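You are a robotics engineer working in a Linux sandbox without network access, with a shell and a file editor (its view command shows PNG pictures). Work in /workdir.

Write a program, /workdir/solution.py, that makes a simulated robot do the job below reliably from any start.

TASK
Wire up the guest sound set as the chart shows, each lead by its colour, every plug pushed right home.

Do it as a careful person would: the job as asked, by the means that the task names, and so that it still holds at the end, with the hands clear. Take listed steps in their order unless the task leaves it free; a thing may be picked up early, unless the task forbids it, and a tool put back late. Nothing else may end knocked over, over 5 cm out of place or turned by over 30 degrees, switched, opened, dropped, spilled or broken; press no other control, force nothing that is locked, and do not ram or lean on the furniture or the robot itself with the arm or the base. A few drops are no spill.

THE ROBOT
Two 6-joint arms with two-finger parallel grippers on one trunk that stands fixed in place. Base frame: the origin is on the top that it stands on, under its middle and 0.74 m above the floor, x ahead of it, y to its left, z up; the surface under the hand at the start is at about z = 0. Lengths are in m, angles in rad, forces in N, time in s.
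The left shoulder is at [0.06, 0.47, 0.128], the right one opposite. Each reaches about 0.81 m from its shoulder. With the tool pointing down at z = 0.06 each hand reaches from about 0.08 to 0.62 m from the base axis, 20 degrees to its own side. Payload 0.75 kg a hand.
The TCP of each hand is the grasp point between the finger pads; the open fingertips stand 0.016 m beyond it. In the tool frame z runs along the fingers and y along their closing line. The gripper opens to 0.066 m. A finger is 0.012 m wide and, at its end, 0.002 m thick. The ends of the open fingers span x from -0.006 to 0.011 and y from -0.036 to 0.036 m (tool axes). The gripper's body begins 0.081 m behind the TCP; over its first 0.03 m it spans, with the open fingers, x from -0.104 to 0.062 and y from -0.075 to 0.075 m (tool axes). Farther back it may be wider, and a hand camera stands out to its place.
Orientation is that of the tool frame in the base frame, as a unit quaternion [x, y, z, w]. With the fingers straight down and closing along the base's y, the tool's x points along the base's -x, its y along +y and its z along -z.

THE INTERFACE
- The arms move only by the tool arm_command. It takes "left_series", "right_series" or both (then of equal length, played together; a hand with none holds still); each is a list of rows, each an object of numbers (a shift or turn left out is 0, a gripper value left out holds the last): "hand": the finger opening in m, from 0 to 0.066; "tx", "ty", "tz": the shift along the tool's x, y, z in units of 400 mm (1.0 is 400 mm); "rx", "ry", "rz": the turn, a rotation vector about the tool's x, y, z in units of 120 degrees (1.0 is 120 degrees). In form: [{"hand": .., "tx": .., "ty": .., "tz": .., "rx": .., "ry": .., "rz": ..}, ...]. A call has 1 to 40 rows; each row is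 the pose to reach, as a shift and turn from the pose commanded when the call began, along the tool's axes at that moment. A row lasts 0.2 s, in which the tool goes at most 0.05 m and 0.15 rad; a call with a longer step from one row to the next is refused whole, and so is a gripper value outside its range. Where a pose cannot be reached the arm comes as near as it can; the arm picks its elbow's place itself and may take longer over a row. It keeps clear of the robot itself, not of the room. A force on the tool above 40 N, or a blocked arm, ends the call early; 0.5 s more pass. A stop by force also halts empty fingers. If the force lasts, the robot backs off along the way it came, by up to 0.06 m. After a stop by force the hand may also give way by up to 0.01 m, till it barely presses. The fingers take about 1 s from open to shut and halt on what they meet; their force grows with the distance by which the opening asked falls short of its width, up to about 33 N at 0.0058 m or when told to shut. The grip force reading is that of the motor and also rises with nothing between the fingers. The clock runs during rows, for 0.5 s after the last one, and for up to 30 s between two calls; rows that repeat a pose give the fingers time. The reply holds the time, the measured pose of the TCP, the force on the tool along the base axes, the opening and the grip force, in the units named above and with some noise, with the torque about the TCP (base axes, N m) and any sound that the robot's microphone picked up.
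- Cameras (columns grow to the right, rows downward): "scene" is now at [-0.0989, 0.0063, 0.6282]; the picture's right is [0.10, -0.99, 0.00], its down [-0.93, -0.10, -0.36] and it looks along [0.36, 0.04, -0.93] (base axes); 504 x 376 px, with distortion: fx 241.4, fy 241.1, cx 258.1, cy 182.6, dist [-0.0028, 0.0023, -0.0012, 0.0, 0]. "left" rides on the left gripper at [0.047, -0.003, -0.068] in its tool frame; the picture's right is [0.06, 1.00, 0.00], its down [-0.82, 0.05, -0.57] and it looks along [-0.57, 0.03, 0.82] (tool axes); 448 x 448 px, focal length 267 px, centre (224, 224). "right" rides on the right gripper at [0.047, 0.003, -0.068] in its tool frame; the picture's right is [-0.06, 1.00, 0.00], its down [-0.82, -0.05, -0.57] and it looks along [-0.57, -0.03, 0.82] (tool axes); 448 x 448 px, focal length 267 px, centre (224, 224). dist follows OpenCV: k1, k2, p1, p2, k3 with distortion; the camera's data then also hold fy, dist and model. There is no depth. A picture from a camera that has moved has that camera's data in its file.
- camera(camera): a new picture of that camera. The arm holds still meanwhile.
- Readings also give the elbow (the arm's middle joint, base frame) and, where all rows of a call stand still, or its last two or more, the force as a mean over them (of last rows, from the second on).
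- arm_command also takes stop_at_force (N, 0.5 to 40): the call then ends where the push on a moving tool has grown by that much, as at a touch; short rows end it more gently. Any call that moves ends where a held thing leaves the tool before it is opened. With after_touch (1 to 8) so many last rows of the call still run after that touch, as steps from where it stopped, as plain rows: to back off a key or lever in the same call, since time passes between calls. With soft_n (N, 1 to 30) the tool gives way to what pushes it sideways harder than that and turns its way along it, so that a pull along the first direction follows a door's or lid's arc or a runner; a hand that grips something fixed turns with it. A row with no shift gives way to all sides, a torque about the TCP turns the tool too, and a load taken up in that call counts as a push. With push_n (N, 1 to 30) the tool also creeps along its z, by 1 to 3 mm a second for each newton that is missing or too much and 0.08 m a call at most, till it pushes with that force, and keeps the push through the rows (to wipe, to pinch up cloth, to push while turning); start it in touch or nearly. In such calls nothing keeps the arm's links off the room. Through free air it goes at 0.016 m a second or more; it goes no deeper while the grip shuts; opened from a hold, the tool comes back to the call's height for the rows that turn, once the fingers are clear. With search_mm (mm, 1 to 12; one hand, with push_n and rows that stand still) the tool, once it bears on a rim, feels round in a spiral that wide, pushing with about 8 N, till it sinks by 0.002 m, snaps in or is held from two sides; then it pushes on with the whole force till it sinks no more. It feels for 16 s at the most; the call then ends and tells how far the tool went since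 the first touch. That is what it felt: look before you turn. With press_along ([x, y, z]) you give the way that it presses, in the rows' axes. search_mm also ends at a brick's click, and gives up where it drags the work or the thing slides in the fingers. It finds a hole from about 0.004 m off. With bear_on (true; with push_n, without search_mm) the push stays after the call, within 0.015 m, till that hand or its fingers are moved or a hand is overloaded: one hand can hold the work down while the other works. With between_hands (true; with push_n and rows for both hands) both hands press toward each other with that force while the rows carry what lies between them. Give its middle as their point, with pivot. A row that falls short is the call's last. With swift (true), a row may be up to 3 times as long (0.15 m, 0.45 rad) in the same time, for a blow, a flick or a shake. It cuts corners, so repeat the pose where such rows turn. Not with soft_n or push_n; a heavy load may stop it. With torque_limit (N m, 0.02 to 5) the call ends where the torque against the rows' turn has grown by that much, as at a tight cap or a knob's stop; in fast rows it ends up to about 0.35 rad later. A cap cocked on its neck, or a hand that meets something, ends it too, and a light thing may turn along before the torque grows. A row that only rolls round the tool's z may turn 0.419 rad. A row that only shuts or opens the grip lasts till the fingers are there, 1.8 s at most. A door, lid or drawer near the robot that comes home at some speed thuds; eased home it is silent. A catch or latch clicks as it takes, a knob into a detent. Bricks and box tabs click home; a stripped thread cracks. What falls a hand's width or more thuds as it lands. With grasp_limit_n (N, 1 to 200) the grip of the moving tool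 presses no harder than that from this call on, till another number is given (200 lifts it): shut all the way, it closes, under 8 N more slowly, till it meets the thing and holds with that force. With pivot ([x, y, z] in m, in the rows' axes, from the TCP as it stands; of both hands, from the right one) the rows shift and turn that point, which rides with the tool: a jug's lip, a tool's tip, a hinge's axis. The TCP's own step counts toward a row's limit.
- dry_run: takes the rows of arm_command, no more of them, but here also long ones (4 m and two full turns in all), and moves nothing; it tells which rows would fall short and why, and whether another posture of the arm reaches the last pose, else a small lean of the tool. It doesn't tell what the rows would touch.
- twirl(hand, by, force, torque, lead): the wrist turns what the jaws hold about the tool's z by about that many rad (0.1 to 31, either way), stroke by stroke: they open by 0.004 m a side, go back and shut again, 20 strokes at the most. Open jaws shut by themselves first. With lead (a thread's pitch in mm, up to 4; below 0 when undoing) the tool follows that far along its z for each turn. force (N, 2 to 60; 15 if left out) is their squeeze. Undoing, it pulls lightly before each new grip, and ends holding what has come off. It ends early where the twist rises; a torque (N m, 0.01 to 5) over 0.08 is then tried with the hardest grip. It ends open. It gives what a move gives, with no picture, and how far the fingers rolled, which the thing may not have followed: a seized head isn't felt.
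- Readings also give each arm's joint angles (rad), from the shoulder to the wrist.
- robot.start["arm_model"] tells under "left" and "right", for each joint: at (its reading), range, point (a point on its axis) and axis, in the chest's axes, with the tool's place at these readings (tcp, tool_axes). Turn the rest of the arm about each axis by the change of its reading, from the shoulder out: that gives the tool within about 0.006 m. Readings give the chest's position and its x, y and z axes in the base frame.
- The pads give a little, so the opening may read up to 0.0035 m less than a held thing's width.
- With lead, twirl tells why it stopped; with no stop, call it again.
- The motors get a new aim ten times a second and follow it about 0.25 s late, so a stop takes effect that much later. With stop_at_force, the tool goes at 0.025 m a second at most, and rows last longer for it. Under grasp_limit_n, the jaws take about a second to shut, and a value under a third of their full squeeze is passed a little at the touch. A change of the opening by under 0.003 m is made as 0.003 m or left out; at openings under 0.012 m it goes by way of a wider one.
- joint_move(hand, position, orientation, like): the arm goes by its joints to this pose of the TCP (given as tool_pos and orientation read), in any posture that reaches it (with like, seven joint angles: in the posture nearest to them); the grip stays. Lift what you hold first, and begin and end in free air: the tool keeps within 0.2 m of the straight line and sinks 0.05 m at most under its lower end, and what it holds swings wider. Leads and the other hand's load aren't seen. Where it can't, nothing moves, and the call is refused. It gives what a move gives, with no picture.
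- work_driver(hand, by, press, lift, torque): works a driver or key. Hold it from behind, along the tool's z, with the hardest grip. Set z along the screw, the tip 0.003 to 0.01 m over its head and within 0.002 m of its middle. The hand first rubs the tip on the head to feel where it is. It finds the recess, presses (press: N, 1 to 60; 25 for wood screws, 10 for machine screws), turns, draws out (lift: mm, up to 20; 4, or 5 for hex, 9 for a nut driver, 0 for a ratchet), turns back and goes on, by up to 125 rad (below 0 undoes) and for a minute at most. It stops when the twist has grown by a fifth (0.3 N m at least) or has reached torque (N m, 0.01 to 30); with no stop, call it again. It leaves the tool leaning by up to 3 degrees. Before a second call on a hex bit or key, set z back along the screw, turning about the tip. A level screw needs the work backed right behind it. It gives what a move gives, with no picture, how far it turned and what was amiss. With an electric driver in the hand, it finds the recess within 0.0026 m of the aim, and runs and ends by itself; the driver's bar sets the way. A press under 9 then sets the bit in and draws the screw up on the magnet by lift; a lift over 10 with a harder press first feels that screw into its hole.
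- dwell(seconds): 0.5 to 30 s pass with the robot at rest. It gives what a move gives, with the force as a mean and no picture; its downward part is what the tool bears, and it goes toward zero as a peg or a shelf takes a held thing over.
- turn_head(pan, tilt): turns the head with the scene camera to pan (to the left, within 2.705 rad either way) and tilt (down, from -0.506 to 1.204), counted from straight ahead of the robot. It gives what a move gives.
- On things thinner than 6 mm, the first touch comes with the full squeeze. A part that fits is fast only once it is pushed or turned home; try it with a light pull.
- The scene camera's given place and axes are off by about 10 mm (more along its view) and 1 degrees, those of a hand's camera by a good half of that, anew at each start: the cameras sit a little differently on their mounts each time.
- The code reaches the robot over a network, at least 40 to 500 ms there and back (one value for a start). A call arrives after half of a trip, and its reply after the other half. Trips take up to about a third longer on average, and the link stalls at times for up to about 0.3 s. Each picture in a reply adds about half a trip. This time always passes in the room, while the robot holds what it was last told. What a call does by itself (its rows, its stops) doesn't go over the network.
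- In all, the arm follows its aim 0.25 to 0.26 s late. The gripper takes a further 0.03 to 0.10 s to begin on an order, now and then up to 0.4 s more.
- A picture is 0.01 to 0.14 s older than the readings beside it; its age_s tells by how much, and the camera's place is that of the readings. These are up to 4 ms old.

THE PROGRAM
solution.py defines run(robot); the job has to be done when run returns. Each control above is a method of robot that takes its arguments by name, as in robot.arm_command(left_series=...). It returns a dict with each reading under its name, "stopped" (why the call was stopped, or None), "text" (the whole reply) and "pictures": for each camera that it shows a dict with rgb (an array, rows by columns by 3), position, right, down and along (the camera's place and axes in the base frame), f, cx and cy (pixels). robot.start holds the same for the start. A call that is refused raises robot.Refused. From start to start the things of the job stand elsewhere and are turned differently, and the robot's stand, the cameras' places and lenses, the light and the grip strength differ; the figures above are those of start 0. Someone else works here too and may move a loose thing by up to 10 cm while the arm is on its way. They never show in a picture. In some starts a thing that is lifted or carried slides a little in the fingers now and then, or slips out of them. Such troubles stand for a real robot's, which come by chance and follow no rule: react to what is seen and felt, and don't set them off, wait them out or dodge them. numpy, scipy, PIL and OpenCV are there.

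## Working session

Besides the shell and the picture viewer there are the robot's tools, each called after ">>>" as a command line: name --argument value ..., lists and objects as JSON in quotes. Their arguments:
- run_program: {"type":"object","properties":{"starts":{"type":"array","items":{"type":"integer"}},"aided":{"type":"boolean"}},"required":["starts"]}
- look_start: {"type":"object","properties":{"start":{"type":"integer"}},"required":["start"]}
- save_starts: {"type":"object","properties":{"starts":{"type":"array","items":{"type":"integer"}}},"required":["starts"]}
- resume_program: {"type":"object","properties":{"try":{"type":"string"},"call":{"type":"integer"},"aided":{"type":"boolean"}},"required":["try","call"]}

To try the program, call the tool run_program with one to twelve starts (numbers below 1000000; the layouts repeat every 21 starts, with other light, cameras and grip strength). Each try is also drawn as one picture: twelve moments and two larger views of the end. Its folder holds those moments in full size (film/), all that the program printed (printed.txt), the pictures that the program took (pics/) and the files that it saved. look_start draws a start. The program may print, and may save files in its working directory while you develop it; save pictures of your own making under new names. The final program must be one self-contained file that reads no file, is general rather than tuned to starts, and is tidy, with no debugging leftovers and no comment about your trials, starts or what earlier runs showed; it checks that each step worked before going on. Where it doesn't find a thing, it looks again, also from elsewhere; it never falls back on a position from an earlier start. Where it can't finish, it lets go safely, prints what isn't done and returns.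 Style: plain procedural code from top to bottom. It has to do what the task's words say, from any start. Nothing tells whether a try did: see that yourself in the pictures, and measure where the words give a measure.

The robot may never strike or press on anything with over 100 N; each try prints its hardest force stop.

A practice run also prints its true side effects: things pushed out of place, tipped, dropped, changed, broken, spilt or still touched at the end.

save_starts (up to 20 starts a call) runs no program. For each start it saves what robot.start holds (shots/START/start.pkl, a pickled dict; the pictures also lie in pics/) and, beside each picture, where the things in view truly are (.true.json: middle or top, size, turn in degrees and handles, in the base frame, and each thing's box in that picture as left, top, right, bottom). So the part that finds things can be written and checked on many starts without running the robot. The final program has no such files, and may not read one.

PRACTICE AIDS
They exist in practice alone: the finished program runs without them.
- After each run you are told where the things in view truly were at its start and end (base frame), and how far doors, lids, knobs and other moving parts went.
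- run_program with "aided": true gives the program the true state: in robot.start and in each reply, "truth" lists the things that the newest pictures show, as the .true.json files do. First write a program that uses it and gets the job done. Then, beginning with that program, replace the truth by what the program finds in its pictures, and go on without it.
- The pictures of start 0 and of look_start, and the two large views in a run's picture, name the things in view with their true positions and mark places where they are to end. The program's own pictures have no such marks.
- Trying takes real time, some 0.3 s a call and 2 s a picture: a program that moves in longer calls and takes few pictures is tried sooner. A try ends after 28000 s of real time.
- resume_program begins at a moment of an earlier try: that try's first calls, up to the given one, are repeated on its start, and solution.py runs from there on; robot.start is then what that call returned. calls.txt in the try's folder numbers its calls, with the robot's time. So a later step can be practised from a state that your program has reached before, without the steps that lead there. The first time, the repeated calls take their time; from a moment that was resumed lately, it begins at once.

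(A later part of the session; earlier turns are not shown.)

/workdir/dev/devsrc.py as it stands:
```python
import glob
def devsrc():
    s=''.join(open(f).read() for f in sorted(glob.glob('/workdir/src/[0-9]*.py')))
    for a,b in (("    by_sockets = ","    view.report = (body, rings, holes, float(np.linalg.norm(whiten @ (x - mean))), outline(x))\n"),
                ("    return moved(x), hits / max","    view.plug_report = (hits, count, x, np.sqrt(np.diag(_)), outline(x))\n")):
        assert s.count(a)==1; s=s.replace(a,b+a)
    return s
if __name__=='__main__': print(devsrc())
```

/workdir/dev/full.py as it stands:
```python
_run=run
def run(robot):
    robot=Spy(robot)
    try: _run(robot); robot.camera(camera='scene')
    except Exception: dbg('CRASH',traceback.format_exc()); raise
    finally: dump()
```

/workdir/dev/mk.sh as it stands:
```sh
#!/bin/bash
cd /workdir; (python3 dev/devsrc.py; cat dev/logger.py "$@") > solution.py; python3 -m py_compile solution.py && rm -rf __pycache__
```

>>> run_program --starts '[20,635207,782988,653443,634439,711511,820986,273958,266738,717126,667375,268826]'

```text
start 20: the program ran to its end; ended at 600 s after 462 calls; force stops 0; side effects: none; picture: runs/045_start20/film.png
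truly, at the start (base frame, m): yellow lead middle [0.23, 0.246, 0.003]; yellow plug middle [0.144, 0.127, 0.006], turned 151.0 degrees; yellow plug middle [0.179, 0.114, 0.006], turned 149.0 degrees; red lead middle [0.262, 0.192, 0.004]; red plug middle [0.234, 0.04, 0.007], turned 179.0 degrees; red plug middle [0.276, 0.043, 0.007], turned 174.0 degrees; blue lead middle [0.261, -0.298, 0.003]; blue plug middle [0.226, -0.156, 0.007], turned 15.0 degrees; blue plug middle [0.267, -0.145, 0.007], turned 15.0 degrees; purple lead middle [0.082, -0.225, 0.003]; purple plug middle [0.126, -0.09, 0.006], turned -26.0 degrees; purple plug middle [0.163, -0.109, 0.006], turned -26.0 degrees; headphone amp middle [0.374, -0.179, 0.037], turned -90.0 degrees; audio interface middle [0.38, 0.01, 0.039], turned -90.0 degrees; mic preamp middle [0.359, 0.201, 0.037], turned -78.0 degrees; wiring chart middle [0.539, 0.0, 0.139], turned -90.0 degrees
truly, at the end (base frame, m): yellow lead middle [0.265, 0.238, 0.018]; yellow plug middle [0.318, 0.095, 0.03], turned -91.0 degrees; yellow plug middle [0.317, 0.334, 0.03], turned -89.0 degrees; red lead middle [0.248, 0.171, 0.015]; red plug middle [0.326, 0.04, 0.03], turned -90.0 degrees; red plug middle [0.326, 0.205, 0.03], turned -90.0 degrees; blue lead middle [0.182, -0.09, 0.013]; blue plug middle [0.326, -0.02, 0.03], turned -90.0 degrees; blue plug middle [0.326, -0.179, 0.03], turned -90.0 degrees; purple lead middle [0.194, -0.208, 0.012]; purple plug middle [0.315, -0.075, 0.03], turned -90.0 degrees; purple plug middle [0.315, -0.342, 0.03], turned -92.0 degrees; field recorder middle [0.381, -0.343, 0.031], turned -90.0 degrees; jingle player middle [0.38, 0.334, 0.032], turned -90.0 degrees; mic preamp middle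 [0.381, 0.205, 0.037], turned -90.0 degrees; headphone amp middle [0.381, -0.179, 0.037], turned -90.0 degrees

start 635207: the program ran to its end; ended at 717 s after 446 calls; force stops 0; side effects: none; picture: runs/045_start635207/film.png
truly, at the start (base frame, m): yellow lead middle [0.23, 0.246, 0.003]; yellow plug middle [0.144, 0.127, 0.006], turned 151.0 degrees; yellow plug middle [0.179, 0.114, 0.006], turned 149.0 degrees; red lead middle [0.262, 0.192, 0.004]; red plug middle [0.234, 0.04, 0.007], turned 179.0 degrees; red plug middle [0.276, 0.043, 0.007], turned 174.0 degrees; blue lead middle [0.261, -0.299, 0.003]; blue plug middle [0.226, -0.156, 0.007], turned 15.0 degrees; blue plug middle [0.267, -0.145, 0.007], turned 15.0 degrees; purple lead middle [0.082, -0.225, 0.003]; purple plug middle [0.126, -0.09, 0.006], turned -26.0 degrees; purple plug middle [0.163, -0.109, 0.006], turned -26.0 degrees; mic preamp middle [0.359, 0.2, 0.037], turned -78.0 degrees; audio interface middle [0.38, 0.01, 0.039], turned -90.0 degrees; headphone amp middle [0.374, -0.179, 0.037], turned -90.0 degrees; jingle player middle [0.378, 0.335, 0.032], turned -93.0 degrees
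truly, at the end (base frame, m): yellow lead middle [0.267, 0.238, 0.018]; yellow plug middle [0.318, 0.095, 0.03], turned -90.0 degrees; yellow plug middle [0.318, 0.334, 0.03], turned -90.0 degrees; red lead middle [0.251, 0.173, 0.014]; red plug middle [0.326, 0.04, 0.03], turned -90.0 degrees; red plug middle [0.326, 0.206, 0.03], turned -90.0 degrees; blue lead middle [0.182, -0.09, 0.013]; blue plug middle [0.326, -0.02, 0.03], turned -90.0 degrees; blue plug middle [0.326, -0.179, 0.03], turned -90.0 degrees; purple lead middle [0.194, -0.209, 0.013]; purple plug middle [0.316, -0.075, 0.03], turned -90.0 degrees; purple plug middle [0.314, -0.343, 0.03], turned -92.0 degrees; field recorder middle [0.381, -0.344, 0.031], turned -90.0 degrees; jingle player middle [0.381, 0.334, 0.032], turned -90.0 degrees; mic preamp middle [0.381, 0.206, 0.037], turned -90.0 degrees; headphone amp middle [0.381, -0.179, 0.037], turned -90.0 degrees

start 782988: the program ran to its end; ended at 634 s after 445 calls; force stops 0; side effects: none; picture: runs/045_start782988/film.png
truly, at the start (base frame, m): yellow lead middle [0.091, 0.227, 0.003]; yellow plug middle [0.088, 0.083, 0.006], turned -173.0 degrees; yellow plug middle [0.13, 0.089, 0.006], turned -173.0 degrees; red lead middle [0.233, 0.299, 0.003]; red plug middle [0.223, 0.147, 0.007], turned -176.0 degrees; red plug middle [0.265, 0.15, 0.007], turned -176.0 degrees; blue lead middle [0.189, -0.112, 0.003]; blue plug middle [0.175, 0.03, 0.007], turned -13.0 degrees; blue plug middle [0.22, 0.043, 0.007], turned -4.0 degrees; purple lead middle [0.077, -0.186, 0.003]; purple plug middle [0.133, -0.051, 0.006], turned -28.0 degrees; purple plug middle [0.178, -0.092, 0.006], turned -31.0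 degrees; headphone amp middle [0.372, -0.141, 0.037], turned -99.0 degrees; mic preamp middle [0.356, 0.259, 0.037], turned -85.0 degrees; audio interface middle [0.38, 0.06, 0.039], turned -90.0 degrees; jingle player middle [0.374, 0.395, 0.032], turned -88.0 degrees
truly, at the end (base frame, m): yellow lead middle [0.191, 0.264, 0.012]; yellow plug middle [0.318, 0.145, 0.03], turned -90.0 degrees; yellow plug middle [0.318, 0.395, 0.03], turned -90.0 degrees; red lead middle [0.191, 0.194, 0.014]; red plug middle [0.326, 0.09, 0.03], turned -90.0 degrees; red plug middle [0.326, 0.26, 0.03], turned -90.0 degrees; blue lead middle [0.182, -0.057, 0.013]; blue plug middle [0.326, 0.03, 0.03], turned -90.0 degrees; blue plug middle [0.326, -0.146, 0.03], turned -90.0 degrees; purple lead middle [0.19, -0.148, 0.012]; purple plug middle [0.315, -0.025, 0.03], turned -90.0 degrees; purple plug middle [0.314, -0.268, 0.03], turned -90.0 degrees; jingle player middle [0.381, 0.395, 0.032], turned -90.0 degrees; field recorder middle [0.38, -0.267, 0.031], turned -89.0 degrees; mic preamp middle [0.381, 0.26, 0.037], turned -90.0 degrees; headphone amp middle [0.381, -0.146, 0.037], turned -90.0 degrees

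start 653443: the program ran to its end; ended at 616 s after 441 calls; force stops 0; side effects: none; picture: runs/045_start653443/film.png
truly, at the start (base frame, m): yellow lead middle [0.142, 0.188, 0.003]; yellow plug middle [0.189, 0.052, 0.006], turned -153.0 degrees; yellow plug middle [0.226, 0.071, 0.006], turned -152.0 degrees; red lead middle [0.346, 0.276, 0.003]; red plug middle [0.325, 0.126, 0.007], turned -180.0 degrees; red plug middle [0.367, 0.126, 0.007], turned -180.0 degrees; blue lead middle [0.314, -0.194, 0.003]; blue plug middle [0.352, -0.047, 0.007], turned -22.0 degrees; blue plug middle [0.391, -0.063, 0.007], turned -22.0 degrees; purple lead middle [0.192, -0.251, 0.003]; purple plug middle [0.232, -0.115, 0.006], turned -25.0 degrees; purple plug middle [0.27, -0.133, 0.006], turned -25.0 degrees; mic preamp middle [0.464, 0.209, 0.037], turned -84.0 degrees; headphone amp middle [0.467, -0.173, 0.037], turned -90.0 degrees; audio interface middle [0.48, 0.01, 0.039], turned -90.0 degrees; jingle player middle [0.468, 0.35, 0.032], turned -81.0 degrees
truly, at the end (base frame, m): yellow lead middle [0.292, 0.225, 0.014]; yellow plug middle [0.418, 0.095, 0.03], turned -90.0 degrees; yellow plug middle [0.417, 0.354, 0.03], turned -90.0 degrees; red lead middle [0.282, 0.126, 0.012]; red plug middle [0.426, 0.04, 0.03], turned -90.0 degrees; red plug middle [0.426, 0.209, 0.03], turned -90.0 degrees; blue lead middle [0.281, -0.096, 0.013]; blue plug middle [0.426, -0.02, 0.03], turned -90.0 degrees; blue plug middle [0.426, -0.172, 0.03], turned -90.0 degrees; purple lead middle [0.291, -0.2, 0.013]; purple plug middle [0.415, -0.075, 0.03], turned -90.0 degrees; purple plug middle [0.415, -0.322, 0.03], turned -90.0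 degrees; jingle player middle [0.48, 0.354, 0.032], turned -90.0 degrees; field recorder middle [0.481, -0.322, 0.031], turned -90.0 degrees; mic preamp middle [0.481, 0.209, 0.037], turned -90.0 degrees; headphone amp middle [0.481, -0.172, 0.037], turned -90.0 degrees

start 634439: the program ran to its end; ended at 876 s after 562 calls; force stops 0; side effects: none; picture: runs/045_start634439/film.png
truly, at the start (base frame, m): yellow lead middle [0.18, 0.202, 0.003]; yellow plug middle [0.175, 0.058, 0.006], turned -174.0 degrees; yellow plug middle [0.216, 0.063, 0.006], turned -174.0 degrees; red lead middle [0.309, 0.282, 0.003]; red plug middle [0.263, 0.137, 0.007], turned 170.0 degrees; red plug middle [0.304, 0.13, 0.007], turned 171.0 degrees; blue lead middle [0.308, -0.255, 0.003]; blue plug middle [0.271, -0.117, 0.007], turned 22.0 degrees; blue plug middle [0.31, -0.101, 0.007], turned 22.0 degrees; purple lead middle [0.162, -0.183, 0.003]; purple plug middle [0.152, -0.042, 0.006], turned -4.0 degrees; purple plug middle [0.193, -0.045, 0.006], turned -4.0 degrees; headphone amp middle [0.423, -0.184, 0.037], turned -87.0 degrees; audio interface middle [0.424, 0.003, 0.039], turned -92.0 degrees; mic preamp middle [0.403, 0.198, 0.037], turned -85.0 degrees; field recorder middle [0.382, -0.315, 0.031], turned -95.0 degrees
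truly, at the end (base frame, m): yellow lead middle [0.242, 0.214, 0.012]; yellow plug middle [0.368, 0.086, 0.03], turned -90.0 degrees; yellow plug middle [0.368, 0.342, 0.03], turned -90.0 degrees; red lead middle [0.232, 0.118, 0.013]; red plug middle [0.376, 0.032, 0.03], turned -90.0 degrees; red plug middle [0.376, 0.2, 0.03], turned -90.0 degrees; blue lead middle [0.241, -0.121, 0.014]; blue plug middle [0.376, -0.029, 0.03], turned -90.0 degrees; blue plug middle [0.376, -0.183, 0.03], turned -90.0 degrees; purple lead middle [0.239, -0.191, 0.012]; purple plug middle [0.365, -0.084, 0.03], turned -90.0 degrees; purple plug middle [0.365, -0.314, 0.03], turned -90.0 degrees; jingle player middle [0.431, 0.342, 0.032], turned -90.0 degrees; field recorder middle [0.431, -0.314, 0.031], turned -90.0 degrees; mic preamp middle [0.431, 0.199, 0.037], turned -90.0 degrees; headphone amp middle [0.431, -0.183, 0.037], turned -90.0 degrees

start 711511: the program ran to its end; ended at 677 s after 450 calls; force stops 0; side effects: none; picture: runs/045_start711511/film.png
truly, at the start (base frame, m): yellow lead middle [0.128, 0.184, 0.003]; yellow plug middle [0.078, 0.049, 0.006], turned 168.0 degrees; yellow plug middle [0.119, 0.04, 0.006], turned 168.0 degrees; red lead middle [0.231, 0.249, 0.003]; red plug middle [0.223, 0.098, 0.007], turned -175.0 degrees; red plug middle [0.265, 0.101, 0.007], turned -175.0 degrees; blue lead middle [0.241, -0.229, 0.003]; blue plug middle [0.209, -0.08, 0.007], turned 4.0 degrees; blue plug middle [0.251, -0.077, 0.007], turned 4.0 degrees; purple lead middle [0.108, -0.174, 0.003]; purple plug middle [0.128, -0.035, 0.006], turned -16.0 degrees; purple plug middle [0.168, -0.046, 0.006], turned -16.0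 degrees; headphone amp middle [0.356, -0.185, 0.037], turned -92.0 degrees; mic preamp middle [0.38, 0.205, 0.037], turned -90.0 degrees; audio interface middle [0.348, 0.017, 0.039], turned -87.0 degrees; jingle player middle [0.373, 0.336, 0.032], turned -94.0 degrees
truly, at the end (base frame, m): yellow lead middle [0.189, 0.218, 0.014]; yellow plug middle [0.318, 0.101, 0.03], turned -90.0 degrees; yellow plug middle [0.318, 0.334, 0.03], turned -90.0 degrees; red lead middle [0.181, 0.128, 0.012]; red plug middle [0.326, 0.046, 0.03], turned -90.0 degrees; red plug middle [0.326, 0.205, 0.03], turned -90.0 degrees; blue lead middle [0.191, -0.12, 0.013]; blue plug middle [0.326, -0.014, 0.03], turned -90.0 degrees; blue plug middle [0.326, -0.185, 0.03], turned -90.0 degrees; purple lead middle [0.19, -0.186, 0.012]; purple plug middle [0.315, -0.069, 0.029], turned -90.0 degrees; purple plug middle [0.315, -0.315, 0.03], turned -90.0 degrees; jingle player middle [0.381, 0.334, 0.032], turned -90.0 degrees; field recorder middle [0.381, -0.315, 0.031], turned -90.0 degrees; mic preamp middle [0.381, 0.205, 0.037], turned -90.0 degrees; headphone amp middle [0.381, -0.185, 0.037], turned -90.0 degrees

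start 820986: the program ran to its end; ended at 742 s after 507 calls; force stops 0; side effects: none; picture: runs/045_start820986/film.png
truly, at the start (base frame, m): yellow lead middle [0.129, 0.25, 0.003]; yellow plug middle [0.134, 0.106, 0.006], turned -170.0 degrees; yellow plug middle [0.175, 0.113, 0.006], turned -170.0 degrees; red lead middle [0.231, 0.188, 0.003]; red plug middle [0.248, 0.038, 0.007], turned -166.0 degrees; red plug middle [0.288, 0.048, 0.007], turned -165.0 degrees; blue lead middle [0.218, -0.299, 0.003]; blue plug middle [0.23, -0.148, 0.007], turned -13.0 degrees; blue plug middle [0.272, -0.157, 0.007], turned -13.0 degrees; purple lead middle [0.107, -0.198, 0.003]; purple plug middle [0.096, -0.057, 0.006], turned -4.0 degrees; purple plug middle [0.138, -0.061, 0.006], turned -4.0 degrees; mic preamp middle [0.322, 0.21, 0.037], turned -88.0 degrees; headphone amp middle [0.359, -0.178, 0.037], turned -99.0 degrees; audio interface middle [0.379, 0.015, 0.039], turned -90.0 degrees; wiring chart middle [0.546, -0.016, 0.139], turned -90.0 degrees
truly, at the end (base frame, m): yellow lead middle [0.189, 0.218, 0.012]; yellow plug middle [0.318, 0.099, 0.03], turned -90.0 degrees; yellow plug middle [0.317, 0.335, 0.03], turned -90.0 degrees; red lead middle [0.181, 0.126, 0.013]; red plug middle [0.326, 0.044, 0.03], turned -90.0 degrees; red plug middle [0.326, 0.209, 0.03], turned -90.0 degrees; blue lead middle [0.192, -0.121, 0.014]; blue plug middle [0.326, -0.016, 0.03], turned -90.0 degrees; blue plug middle [0.326, -0.18, 0.03], turned -90.0 degrees; purple lead middle [0.192, -0.19, 0.012]; purple plug middle [0.315, -0.071, 0.03], turned -90.0 degrees; purple plug middle [0.315, -0.325, 0.03], turned -91.0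 degrees; jingle player middle [0.38, 0.335, 0.032], turned -90.0 degrees; field recorder middle [0.381, -0.325, 0.031], turned -90.0 degrees; mic preamp middle [0.381, 0.209, 0.037], turned -90.0 degrees; headphone amp middle [0.381, -0.18, 0.037], turned -90.0 degrees

start 273958: the program ran to its end; ended at 580 s after 444 calls; force stops 0; side effects: none; picture: runs/045_start273958/film.png
truly, at the start (base frame, m): yellow lead middle [0.152, 0.25, 0.005]; yellow plug middle [0.093, 0.123, 0.006], turned 168.0 degrees; yellow plug middle [0.134, 0.104, 0.006], turned 174.0 degrees; red lead middle [0.187, 0.213, 0.004]; red plug middle [0.225, 0.067, 0.007], turned -160.0 degrees; red plug middle [0.264, 0.082, 0.007], turned -155.0 degrees; blue lead middle [0.278, -0.223, 0.005]; blue plug middle [0.252, -0.078, 0.007], turned 10.0 degrees; blue plug middle [0.294, -0.07, 0.007], turned 10.0 degrees; purple lead middle [0.167, -0.169, 0.003]; purple plug middle [0.098, -0.046, 0.006], turned 21.0 degrees; purple plug middle [0.137, -0.031, 0.006], turned 21.0 degrees; headphone amp middle [0.363, -0.184, 0.037], turned -98.0 degrees; audio interface middle [0.379, 0.006, 0.039], turned -89.0 degrees; mic preamp middle [0.368, 0.188, 0.037], turned -90.0 degrees; wiring chart middle [0.549, 0.02, 0.139], turned -91.0 degrees
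truly, at the end (base frame, m): yellow lead middle [0.187, 0.204, 0.012]; yellow plug middle [0.318, 0.091, 0.03], turned -90.0 degrees; yellow plug middle [0.318, 0.314, 0.03], turned -90.0 degrees; red lead middle [0.181, 0.111, 0.013]; red plug middle [0.326, 0.036, 0.03], turned -90.0 degrees; red plug middle [0.326, 0.188, 0.03], turned -90.0 degrees; blue lead middle [0.19, -0.132, 0.017]; blue plug middle [0.326, -0.024, 0.03], turned -90.0 degrees; blue plug middle [0.326, -0.187, 0.03], turned -90.0 degrees; purple lead middle [0.189, -0.19, 0.012]; purple plug middle [0.315, -0.079, 0.03], turned -90.0 degrees; purple plug middle [0.316, -0.315, 0.03], turned -90.0 degrees; field recorder middle [0.381, -0.315, 0.031], turned -90.0 degrees; jingle player middle [0.381, 0.314, 0.032], turned -90.0 degrees; mic preamp middle [0.381, 0.188, 0.037], turned -90.0 degrees; headphone amp middle [0.381, -0.187, 0.037], turned -90.0 degrees

start 266738: the program ran to its end; ended at 658 s after 468 calls; force stops 0; side effects: none; picture: runs/045_start266738/film.png
truly, at the start (base frame, m): yellow lead middle [0.079, 0.2, 0.003]; yellow plug middle [0.112, 0.06, 0.006], turned -158.0 degrees; yellow plug middle [0.151, 0.075, 0.006], turned -158.0 degrees; red lead middle [0.265, 0.301, 0.003]; red plug middle [0.215, 0.158, 0.007], turned 169.0 degrees; red plug middle [0.256, 0.15, 0.007], turned 169.0 degrees; blue lead middle [0.255, -0.215, 0.003]; blue plug middle [0.212, -0.074, 0.007], turned 16.0 degrees; blue plug middle [0.253, -0.062, 0.007], turned 16.0 degrees; purple lead middle [0.172, -0.218, 0.003]; purple plug middle [0.1, -0.097, 0.006], turned 22.0 degrees; purple plug middle [0.139, -0.081, 0.006], turned 22.0 degrees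; headphone amp middle [0.375, -0.186, 0.037], turned -92.0 degrees; mic preamp middle [0.368, 0.206, 0.037], turned -94.0 degrees; audio interface middle [0.352, 0.011, 0.039], turned -85.0 degrees; wiring chart middle [0.543, 0.03, 0.139], turned -90.0 degrees
truly, at the end (base frame, m): yellow lead middle [0.189, 0.217, 0.014]; yellow plug middle [0.318, 0.097, 0.03], turned -90.0 degrees; yellow plug middle [0.318, 0.335, 0.03], turned -90.0 degrees; red lead middle [0.182, 0.125, 0.012]; red plug middle [0.326, 0.042, 0.03], turned -90.0 degrees; red plug middle [0.326, 0.206, 0.03], turned -90.0 degrees; blue lead middle [0.182, -0.095, 0.013]; blue plug middle [0.326, -0.018, 0.03], turned -90.0 degrees; blue plug middle [0.326, -0.186, 0.03], turned -90.0 degrees; purple lead middle [0.19, -0.195, 0.012]; purple plug middle [0.315, -0.073, 0.03], turned -90.0 degrees; purple plug middle [0.315, -0.315, 0.03], turned -90.0 degrees; jingle player middle [0.381, 0.335, 0.032], turned -90.0 degrees; field recorder middle [0.381, -0.315, 0.031], turned -90.0 degrees; mic preamp middle [0.381, 0.205, 0.037], turned -90.0 degrees; headphone amp middle [0.381, -0.186, 0.037], turned -90.0 degrees

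start 717126: the program ran to its end; ended at 794 s after 513 calls; force stops 0; side effects: none; picture: runs/045_start717126/film.png
truly, at the start (base frame, m): yellow lead middle [0.212, 0.251, 0.003]; yellow plug middle [0.115, 0.142, 0.006], turned 150.0 degrees; yellow plug middle [0.152, 0.122, 0.006], turned 150.0 degrees; red lead middle [0.26, 0.212, 0.004]; red plug middle [0.208, 0.071, 0.007], turned 163.0 degrees; red plug middle [0.249, 0.06, 0.007], turned 169.0 degrees; blue lead middle [0.191, -0.174, 0.005]; blue plug middle [0.203, -0.022, 0.007], turned -11.0 degrees; blue plug middle [0.244, -0.032, 0.007], turned -11.0 degrees; purple lead middle [0.178, -0.191, 0.004]; purple plug middle [0.103, -0.07, 0.006], turned 21.0 degrees; purple plug middle [0.142, -0.056, 0.006], turned 24.0 degrees; headphone amp middle [0.347, -0.182, 0.037], turned -97.0 degrees; mic preamp middle [0.369, 0.197, 0.037], turned -100.0 degrees; audio interface middle [0.339, 0.008, 0.039], turned -89.0 degrees; field recorder middle [0.378, -0.312, 0.031], turned -89.0 degrees
truly, at the end (base frame, m): yellow lead middle [0.255, 0.245, 0.015]; yellow plug middle [0.318, 0.093, 0.03], turned -91.0 degrees; yellow plug middle [0.317, 0.355, 0.03], turned -90.0 degrees; red lead middle [0.247, 0.164, 0.014]; red plug middle [0.326, 0.038, 0.03], turned -90.0 degrees; red plug middle [0.326, 0.193, 0.03], turned -90.0 degrees; blue lead middle [0.194, -0.144, 0.013]; blue plug middle [0.326, -0.022, 0.03], turned -90.0 degrees; blue plug middle [0.326, -0.184, 0.03], turned -90.0 degrees; purple lead middle [0.19, -0.189, 0.014]; purple plug middle [0.316, -0.077, 0.03], turned -90.0 degrees; purple plug middle [0.316, -0.312, 0.03], turned -90.0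 degrees; jingle player middle [0.38, 0.355, 0.032], turned -90.0 degrees; field recorder middle [0.381, -0.312, 0.031], turned -90.0 degrees; headphone amp middle [0.381, -0.184, 0.037], turned -90.0 degrees; mic preamp middle [0.381, 0.193, 0.037], turned -90.0 degrees

start 667375: the program ran to its end; ended at 702 s after 465 calls; force stops 0; side effects: none; picture: runs/045_start667375/film.png
truly, at the start (base frame, m): yellow lead middle [0.124, 0.243, 0.003]; yellow plug middle [0.127, 0.099, 0.006], turned -170.0 degrees; yellow plug middle [0.168, 0.106, 0.006], turned -170.0 degrees; red lead middle [0.228, 0.233, 0.003]; red plug middle [0.214, 0.082, 0.007], turned -177.0 degrees; red plug middle [0.256, 0.084, 0.007], turned -177.0 degrees; blue lead middle [0.2, -0.196, 0.004]; blue plug middle [0.167, -0.042, 0.007], turned 7.0 degrees; blue plug middle [0.21, -0.051, 0.007], turned 5.0 degrees; purple lead middle [0.253, -0.315, 0.003]; purple plug middle [0.237, -0.177, 0.006], turned -8.0 degrees; purple plug middle [0.278, -0.175, 0.006], turned 0.0 degrees; headphone amp middle [0.37, -0.18, 0.037], turned -86.0 degrees; mic preamp middle [0.38, 0.205, 0.037], turned -90.0 degrees; audio interface middle [0.343, 0.01, 0.039], turned -86.0 degrees; jingle player middle [0.359, 0.339, 0.032], turned -83.0 degrees
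truly, at the end (base frame, m): yellow lead middle [0.191, 0.219, 0.012]; yellow plug middle [0.318, 0.095, 0.03], turned -90.0 degrees; yellow plug middle [0.318, 0.342, 0.03], turned -90.0 degrees; red lead middle [0.181, 0.123, 0.013]; red plug middle [0.326, 0.04, 0.03], turned -90.0 degrees; red plug middle [0.326, 0.205, 0.03], turned -90.0 degrees; blue lead middle [0.181, -0.1, 0.013]; blue plug middle [0.326, -0.02, 0.03], turned -90.0 degrees; blue plug middle [0.326, -0.179, 0.03], turned -90.0 degrees; purple lead middle [0.192, -0.203, 0.012]; purple plug middle [0.315, -0.076, 0.03], turned -90.0 degrees; purple plug middle [0.315, -0.328, 0.03], turned -90.0 degrees; jingle player middle [0.381, 0.342, 0.032], turned -90.0 degrees; field recorder middle [0.381, -0.328, 0.031], turned -90.0 degrees; mic preamp middle [0.381, 0.205, 0.037], turned -90.0 degrees; headphone amp middle [0.381, -0.179, 0.037], turned -90.0 degrees

start 268826: the program ran to its end; ended at 771 s after 537 calls; force stops 0; side effects: none; picture: runs/045_start268826/film.png
truly, at the start (base frame, m): yellow lead middle [0.256, 0.185, 0.003]; yellow plug middle [0.226, 0.042, 0.006], turned 177.0 degrees; yellow plug middle [0.268, 0.042, 0.006], turned 177.0 degrees; red lead middle [0.29, 0.29, 0.004]; red plug middle [0.265, 0.141, 0.007], turned 176.0 degrees; red plug middle [0.307, 0.139, 0.007], turned 177.0 degrees; blue lead middle [0.312, -0.188, 0.003]; blue plug middle [0.254, -0.049, 0.007], turned 16.0 degrees; blue plug middle [0.294, -0.036, 0.007], turned 17.0 degrees; purple lead middle [0.188, -0.185, 0.003]; purple plug middle [0.149, -0.049, 0.006], turned 7.0 degrees; purple plug middle [0.191, -0.044, 0.006], turned 8.0 degrees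; mic preamp middle [0.43, 0.205, 0.037], turned -90.0 degrees; audio interface middle [0.401, 0.015, 0.039], turned -80.0 degrees; jingle player middle [0.404, 0.335, 0.032], turned -90.0 degrees; headphone amp middle [0.425, -0.185, 0.037], turned -93.0 degrees
truly, at the end (base frame, m): yellow lead middle [0.241, 0.219, 0.013]; yellow plug middle [0.368, 0.105, 0.03], turned -90.0 degrees; yellow plug middle [0.368, 0.335, 0.03], turned -90.0 degrees; red lead middle [0.247, 0.163, 0.013]; red plug middle [0.376, 0.05, 0.03], turned -90.0 degrees; red plug middle [0.376, 0.205, 0.03], turned -90.0 degrees; blue lead middle [0.242, -0.118, 0.014]; blue plug middle [0.376, -0.011, 0.03], turned -90.0 degrees; blue plug middle [0.376, -0.186, 0.03], turned -90.0 degrees; purple lead middle [0.242, -0.186, 0.013]; purple plug middle [0.365, -0.066, 0.03], turned -90.0 degrees; purple plug middle [0.365, -0.319, 0.03], turned -90.0 degrees; jingle player middle [0.431, 0.335, 0.032], turned -90.0 degrees; field recorder middle [0.431, -0.319, 0.031], turned -90.0 degrees; mic preamp middle [0.431, 0.205, 0.037], turned -90.0 degrees; headphone amp middle [0.431, -0.186, 0.037], turned -90.0 degrees
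```

```bash
cd /workdir && ls runs/045_start635207 runs/045_start635207/film; ls runs/045_start635207/pics | tail -8; sed -n '1,3p;300,303p' runs/045_start635207/calls.txt | cut -c1-220; for d in runs/045_*; do echo $d printed=$(wc -c < $d/printed.txt) snaps=$(grep -c -i snap $d/calls.txt) stops=$(grep -c -i -E "stopped|blocked" $d/calls.txt) left=$(grep -c -i "left the tool" $d/calls.txt) thud=$(grep -c -i thud $d/calls.txt); done
```

```text
runs/045_start635207:
calls.txt
film
film.png
pics
printed.txt
solution.py

runs/045_start635207/film:
00_0s.png
01_35s.png
02_56s.png
03_93s.png
04_122s.png
05_174s.png
06_219s.png
07_309s.png
08_385s.png
09_526s.png
10_615s.png
11_717s.png
488_right.json
488_right.png
490_right.json
490_right.png
492_right.json
492_right.png
494_right.json
494_right.png
1 3.6 s arm_command
2 7.4 s arm_command
3 8.8 s turn_head
300 479.9 s arm_command
301 480.3 s camera
302 484.7 s arm_command
303 485.1 s camera
runs/045_start20 printed=0 snaps=0 stops=0 left=0 thud=0
runs/045_start266738 printed=0 snaps=0 stops=0 left=0 thud=0
runs/045_start268826 printed=0 snaps=0 stops=0 left=0 thud=0
runs/045_start273958 printed=0 snaps=0 stops=0 left=0 thud=0
runs/045_start634439 printed=0 snaps=0 stops=0 left=0 thud=0
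runs/045_start635207 printed=0 snaps=0 stops=0 left=0 thud=0
runs/045_start653443 printed=0 snaps=0 stops=0 left=0 thud=0
runs/045_start667375 printed=0 snaps=0 stops=0 left=0 thud=0
runs/045_start711511 printed=0 snaps=0 stops=0 left=0 thud=0
runs/045_start717126 printed=0 snaps=0 stops=0 left=0 thud=0
runs/045_start782988 printed=0 snaps=0 stops=0 left=0 thud=0
runs/045_start820986 printed=0 snaps=0 stops=0 left=0 thud=0
```

View /workdir/runs/045_start635207/film.png

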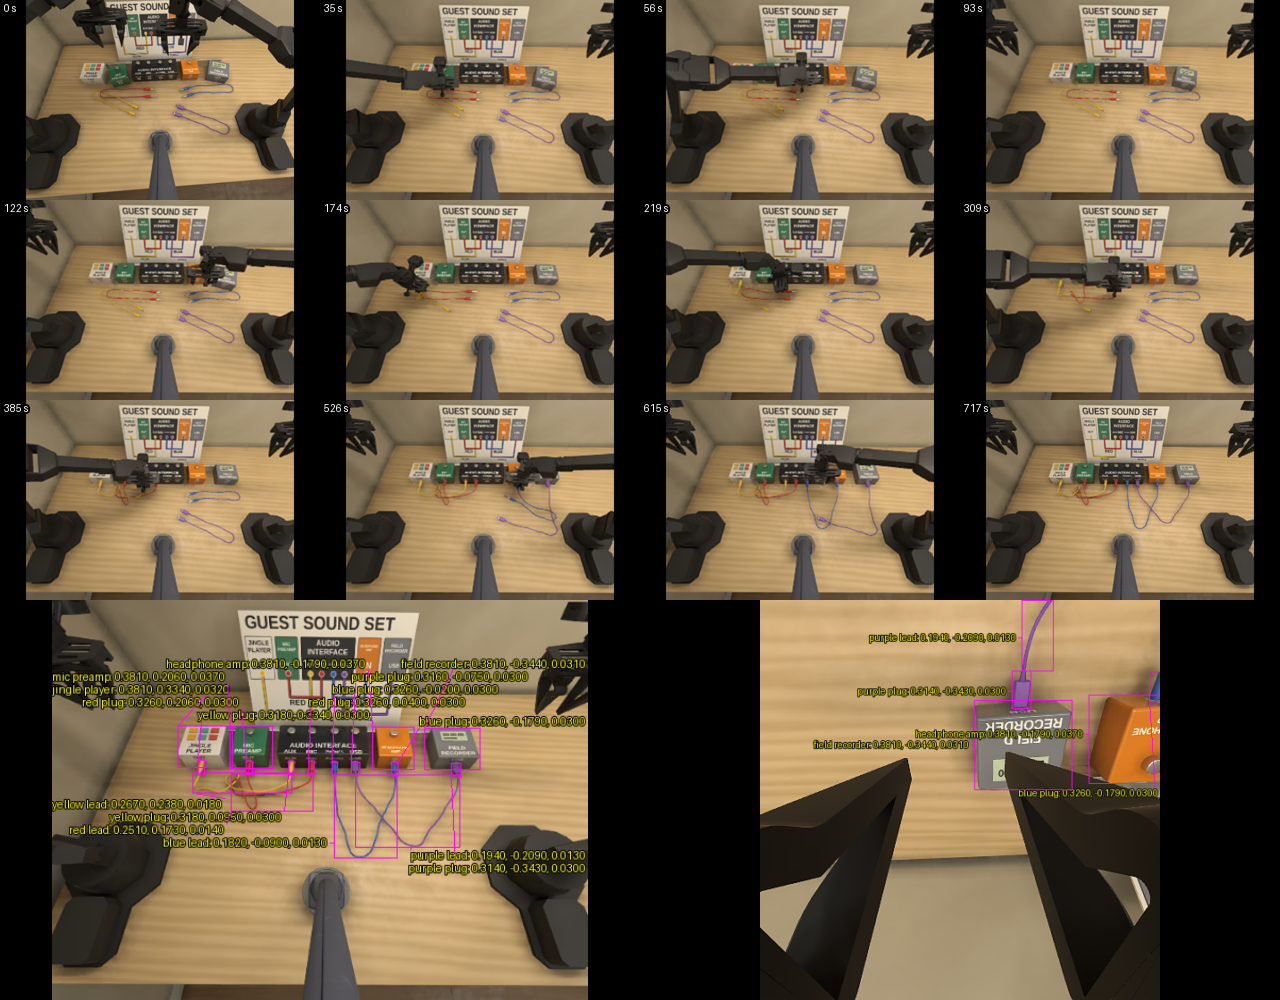

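```bash
cd /workdir && cat > /tmp/o2.py <<'EOF'
import re,glob
for d in sorted(glob.glob('runs/038_*')+glob.glob('runs/041_*')+glob.glob('runs/044_*')):
    t=open(d+'/dbg.txt').read()
    a=re.findall(r'INSPECT purple field recorder True out (\S+)',t); b=re.findall(r'INSPECT purple audio interface True out (\S+)',t)
    if max(map(float,a+b+['0']))>=0.4: print(d[5:],int(d.split('start')[1])%21,a,b)
EOF
python3 /tmp/o2.py; awk '/CONNECT purple field/{f=1} f' runs/041_start8120/dbg.txt | grep -E "push|snap|relaxed|INSPECT" | head -16 | cut -c1-120; python3 - <<'EOF'
import cv2,numpy as np,glob,re
for run in ('045_start635207','045_start782988'):
    L=[l.split() for l in open('/workdir/runs/%s/calls.txt'%run)]
    print(run,sorted(glob.glob('/workdir/runs/%s/pics/*right.png'%run),key=lambda f:int(re.findall(r'(\d+)_right',f)[0]))[-4:])
ims=[]
for run in ('045_start635207','045_start782988'):
    fs=sorted(glob.glob('/workdir/runs/%s/pics/*right.png'%run),key=lambda f:int(re.findall(r'(\d+)_right',f)[0]))
    for f in (fs[-4],fs[-1]):
        im=cv2.imread(f)[::-1,::-1][170:330,144:304]; ims.append(cv2.resize(im,None,fx=2.5,fy=2.5,interpolation=cv2.INTER_CUBIC))
cv2.imwrite('/workdir/view/m.png',np.hstack(ims))
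EOF
```

```text
038_start7009 16 ['0.4', '0.1', '0.1', '0.1', '0.2'] []
038_start7231 7 ['0.7', '0.3'] ['-0.1', '0.4']
038_start7274 8 ['0.2', '-0.2'] ['0.1', '0.4']
038_start7491 15 ['0.5', '0.1'] ['0.2', '0.4']
038_start7599 18 ['0.4', '0.3'] ['0.1', '0.2']
041_start8422 1 ['0.1', '-0.3'] ['0.2', '0.4']
041_start9025 16 ['0.4', '0.1'] ['0.2', '0.3']
044_start228463 4 ['0.4', '0.1'] ['-0.1', '0.2']
044_start351948 9 ['0.5', '0.1'] ['0.3', '0.5']
044_start364140 0 ['0.3', '-0.0'] ['0.3', '0.7']
044_start524280 15 ['-0.0', '-0.1'] ['0.3', '0.4']
044_start52502 2 ['0.4', '-0.1'] ['-0.1', '-0.0']
044_start83972 14 ['0.4', '0.0'] ['0.1', '0.3']
[329] INSPECT purple field recorder False out 4.5 (0, 48) [] []
[350]     push 0 tip [-1.1 -0.6  0.9] pad [-0.7  0.8] rot [ 0.1 -0.3  0.3] F [-3.7 -0.8 -0.4]
[351]     push 0 tip [ 2.5 -0.1  1.5] pad [-0.3  1.3] rot [ 0.2 -0.4  0.5] F [-3.4 -1.5 -0.9]
[352]     push 0 tip [ 3.6 -0.2  0.4] pad [-0.4  0.4] rot [ 0.  -0.   0.3] F [-6.1 -3.1 -0.8]
[353]     push 2 tip [3.9 0.3 0.1] pad [0.  0.1] rot [-0.   0.   0.7] F [-8.5 -0.9 -0.7]
[354]     push 4 tip [ 4.6  0.1 -0.2] pad [-0.1 -0.2] rot [-0.   0.1  0.5] F [-12.3  -3.3   2.6]
[355]     push 7 tip [6.2 0.4 0.6] pad [0.1 0.5] rot [ 0.1 -0.2  0.7] F [-12.4  -2.4  -1.3]
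[356]     push 8 tip [ 6.4 -0.2 -0.1] pad [-0.5 -0.1] rot [ 0.1 -0.   0.6] F [-13.9  -2.7  -1.3]
[357]     push 10 tip [7.  0.3 0.5] pad [0.  0.5] rot [ 0.1 -0.1  0.6] F [-18.2  -3.3  -2. ]
[358]     push 13 tip [ 7.3 -0.3  0. ] pad [-0.8 -0. ] rot [-0.2 -0.1  1. ] F [-18.2  -2.4  -2.1]
[359]     push 15 tip [7.7 0.  0.3] pad [-0.5  0.2] rot [-0.2 -0.1  1.1] F [-21.6  -1.5  -4.1]
[360] HEARD snap
[360]     push 18 tip [11.4  0.2  2.1] pad [-0.3  1.8] rot [ 0.3 -0.7  1. ] F [-21.6  -1.3  -5.8]
[361]   relaxed [ 2.8  3.9 -5.2] [ 1.  0.  0. -2.  2. -4.] [ 310.8 -320.5   46.6]
[365] INSPECT purple field recorder True out 0.3 (43, 43) [] []
[367] INSPECT blue headphone amp False out 15.0 (0, 66) [] []
045_start635207 ['/workdir/runs/045_start635207/pics/488_right.png', '/workdir/runs/045_start635207/pics/490_right.png', '/workdir/runs/045_start635207/pics/492_right.png', '/workdir/runs/045_start635207/pics/494_right.png']
045_start782988 ['/workdir/runs/045_start782988/pics/485_right.png', '/workdir/runs/045_start782988/pics/487_right.png', '/workdir/runs/045_start782988/pics/489_right.png', '/workdir/runs/045_start782988/pics/492_right.png']
```

View /workdir/view/m.png

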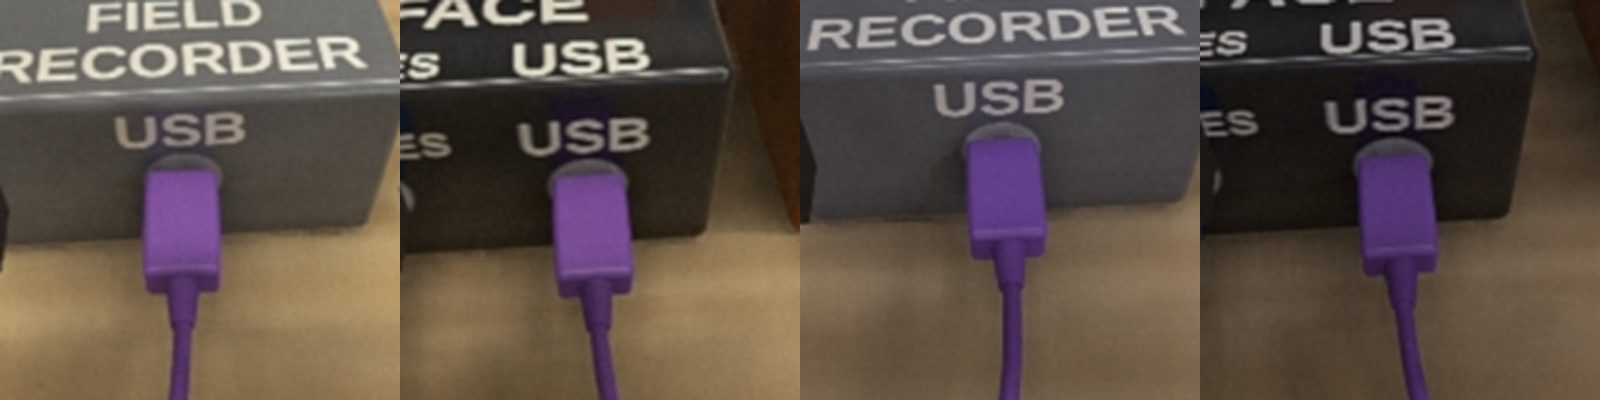

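```bash
cd /workdir && dev/mk.sh dev/full.py
```

```text
(no output)
```

>>> run_program --starts '[635207,782988]'

```text
start 635207: the program ran to its end; ended at 740 s after 467 calls; force stops 0; side effects: none; picture: runs/046_start635207/film.png
truly, at the start (base frame, m): yellow lead middle [0.23, 0.246, 0.003]; yellow plug middle [0.144, 0.127, 0.006], turned 151.0 degrees; yellow plug middle [0.179, 0.114, 0.006], turned 149.0 degrees; red lead middle [0.262, 0.192, 0.004]; red plug middle [0.234, 0.04, 0.007], turned 179.0 degrees; red plug middle [0.276, 0.043, 0.007], turned 174.0 degrees; blue lead middle [0.261, -0.299, 0.003]; blue plug middle [0.226, -0.156, 0.007], turned 15.0 degrees; blue plug middle [0.267, -0.145, 0.007], turned 15.0 degrees; purple lead middle [0.082, -0.225, 0.003]; purple plug middle [0.126, -0.09, 0.006], turned -26.0 degrees; purple plug middle [0.163, -0.109, 0.006], turned -26.0 degrees; mic preamp middle [0.359, 0.2, 0.037], turned -78.0 degrees; audio interface middle [0.38, 0.01, 0.039], turned -90.0 degrees; headphone amp middle [0.374, -0.179, 0.037], turned -90.0 degrees; jingle player middle [0.378, 0.335, 0.032], turned -93.0 degrees
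truly, at the end (base frame, m): yellow lead middle [0.264, 0.239, 0.018]; yellow plug middle [0.318, 0.095, 0.03], turned -91.0 degrees; yellow plug middle [0.317, 0.336, 0.03], turned -90.0 degrees; red lead middle [0.249, 0.172, 0.015]; red plug middle [0.326, 0.04, 0.03], turned -90.0 degrees; red plug middle [0.326, 0.206, 0.03], turned -90.0 degrees; blue lead middle [0.182, -0.09, 0.013]; blue plug middle [0.326, -0.02, 0.03], turned -90.0 degrees; blue plug middle [0.326, -0.179, 0.03], turned -90.0 degrees; purple lead middle [0.194, -0.211, 0.012]; purple plug middle [0.315, -0.075, 0.03], turned -89.0 degrees; purple plug middle [0.315, -0.344, 0.03], turned -90.0 degrees; field recorder middle [0.381, -0.344, 0.031], turned -90.0 degrees; jingle player middle [0.38, 0.335, 0.032], turned -91.0 degrees; mic preamp middle [0.381, 0.206, 0.037], turned -90.0 degrees; headphone amp middle [0.381, -0.179, 0.037], turned -90.0 degrees

start 782988: the program ran to its end; ended at 620 s after 435 calls; force stops 0; side effects: none; picture: runs/046_start782988/film.png
truly, at the start (base frame, m): yellow lead middle [0.091, 0.227, 0.003]; yellow plug middle [0.088, 0.083, 0.006], turned -173.0 degrees; yellow plug middle [0.13, 0.089, 0.006], turned -173.0 degrees; red lead middle [0.233, 0.299, 0.003]; red plug middle [0.223, 0.147, 0.007], turned -176.0 degrees; red plug middle [0.265, 0.15, 0.007], turned -176.0 degrees; blue lead middle [0.189, -0.112, 0.003]; blue plug middle [0.175, 0.03, 0.007], turned -13.0 degrees; blue plug middle [0.22, 0.043, 0.007], turned -4.0 degrees; purple lead middle [0.077, -0.186, 0.003]; purple plug middle [0.133, -0.051, 0.006], turned -28.0 degrees; purple plug middle [0.178, -0.092, 0.006], turned -31.0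 degrees; headphone amp middle [0.372, -0.141, 0.037], turned -99.0 degrees; mic preamp middle [0.356, 0.259, 0.037], turned -85.0 degrees; audio interface middle [0.38, 0.06, 0.039], turned -90.0 degrees; jingle player middle [0.374, 0.395, 0.032], turned -88.0 degrees
truly, at the end (base frame, m): yellow lead middle [0.191, 0.271, 0.013]; yellow plug middle [0.318, 0.145, 0.03], turned -90.0 degrees; yellow plug middle [0.318, 0.396, 0.03], turned -90.0 degrees; red lead middle [0.182, 0.177, 0.012]; red plug middle [0.326, 0.09, 0.03], turned -90.0 degrees; red plug middle [0.326, 0.26, 0.03], turned -90.0 degrees; blue lead middle [0.182, -0.058, 0.014]; blue plug middle [0.326, 0.03, 0.03], turned -90.0 degrees; blue plug middle [0.326, -0.145, 0.03], turned -90.0 degrees; purple lead middle [0.19, -0.146, 0.013]; purple plug middle [0.316, -0.025, 0.03], turned -90.0 degrees; purple plug middle [0.315, -0.266, 0.03], turned -90.0 degrees; jingle player middle [0.381, 0.396, 0.032], turned -90.0 degrees; field recorder middle [0.38, -0.265, 0.031], turned -90.0 degrees; mic preamp middle [0.381, 0.26, 0.037], turned -90.0 degrees; headphone amp middle [0.381, -0.145, 0.037], turned -90.0 degrees
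```

```bash
cd /workdir && cp final_045.py solution.py; for r in 635207 782988; do awk '/CONNECT purple field/{f=1} /CONNECT blue head/{if(f)exit} f' runs/046_start$r/dbg.txt | grep -E "push|snap|relaxed|INSPECT|back|HELD" | tail -7 | cut -c1-120; grep "INSPECT purple field" runs/046_start$r/dbg.txt | tail -1; done
```

```text
[309]     push 4 tip [9.8 0.4 0. ] pad [0.7 0.2] rot [-15.3   0.4  -0.6] F [-12.7  -2.    4.6]
[310]     push 6 tip [12.1  0.7  0.5] pad [0.8 0.6] rot [-15.2   0.   -0.2] F [-11.7  -0.1   4. ]
[311]     push 7 tip [13.4  0.4  0.8] pad [0.4 0.8] rot [-15.2  -0.1  -0.2] F [-15.1  -3.5   2.5]
[312]     push 8 tip [15.8  0.3  1.7] pad [0.3 1.6] rot [-15.2  -0.2   0. ] F [-17.4  -2.7   4. ]
[313]     back [ 1.3  1.  -0.7] [ 0.  0.  0.  0.  0. -4.]
[313]   relaxed [ 1.3  1.  -0.7] [ 0.  0.  0.  0.  0. -4.] [ 303.1 -339.7   44.5]
[317] INSPECT purple field recorder True out 0.7 (62, 62) [] []
[459] INSPECT purple field recorder True out 0.3 (62, 62) [] []
[279]     push 13 tip [ 5.4  0.2 -0.6] pad [-0.1 -0.5] rot [-0.6  0.3  0.6] F [-19.   -4.6  -1.3]
[280]     push 16 tip [ 6.3  0.9 -0.6] pad [ 0.5 -0.5] rot [-0.6  0.2  0.7] F [-21.6  -4.9  -1.4]
[281] HEARD snap
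[281]     push 18 tip [ 9.6 -0.3 -0.8] pad [-0.5 -0.8] rot [-0.5 -0.   0.6] F [-23.3  -3.7  -3.5]
[282]     back [ 2.1  1.1 -3.5] [ 0.  2.  0. -1.  0. -2.]
[282]   relaxed [ 2.1  1.1 -3.5] [ 0.  2.  0. -1.  0. -2.] [ 310.1 -261.8   42.7]
[286] INSPECT purple field recorder True out 0.0 (44, 44) [] []
[427] INSPECT purple field recorder True out -0.3 (62, 62) [] []
```

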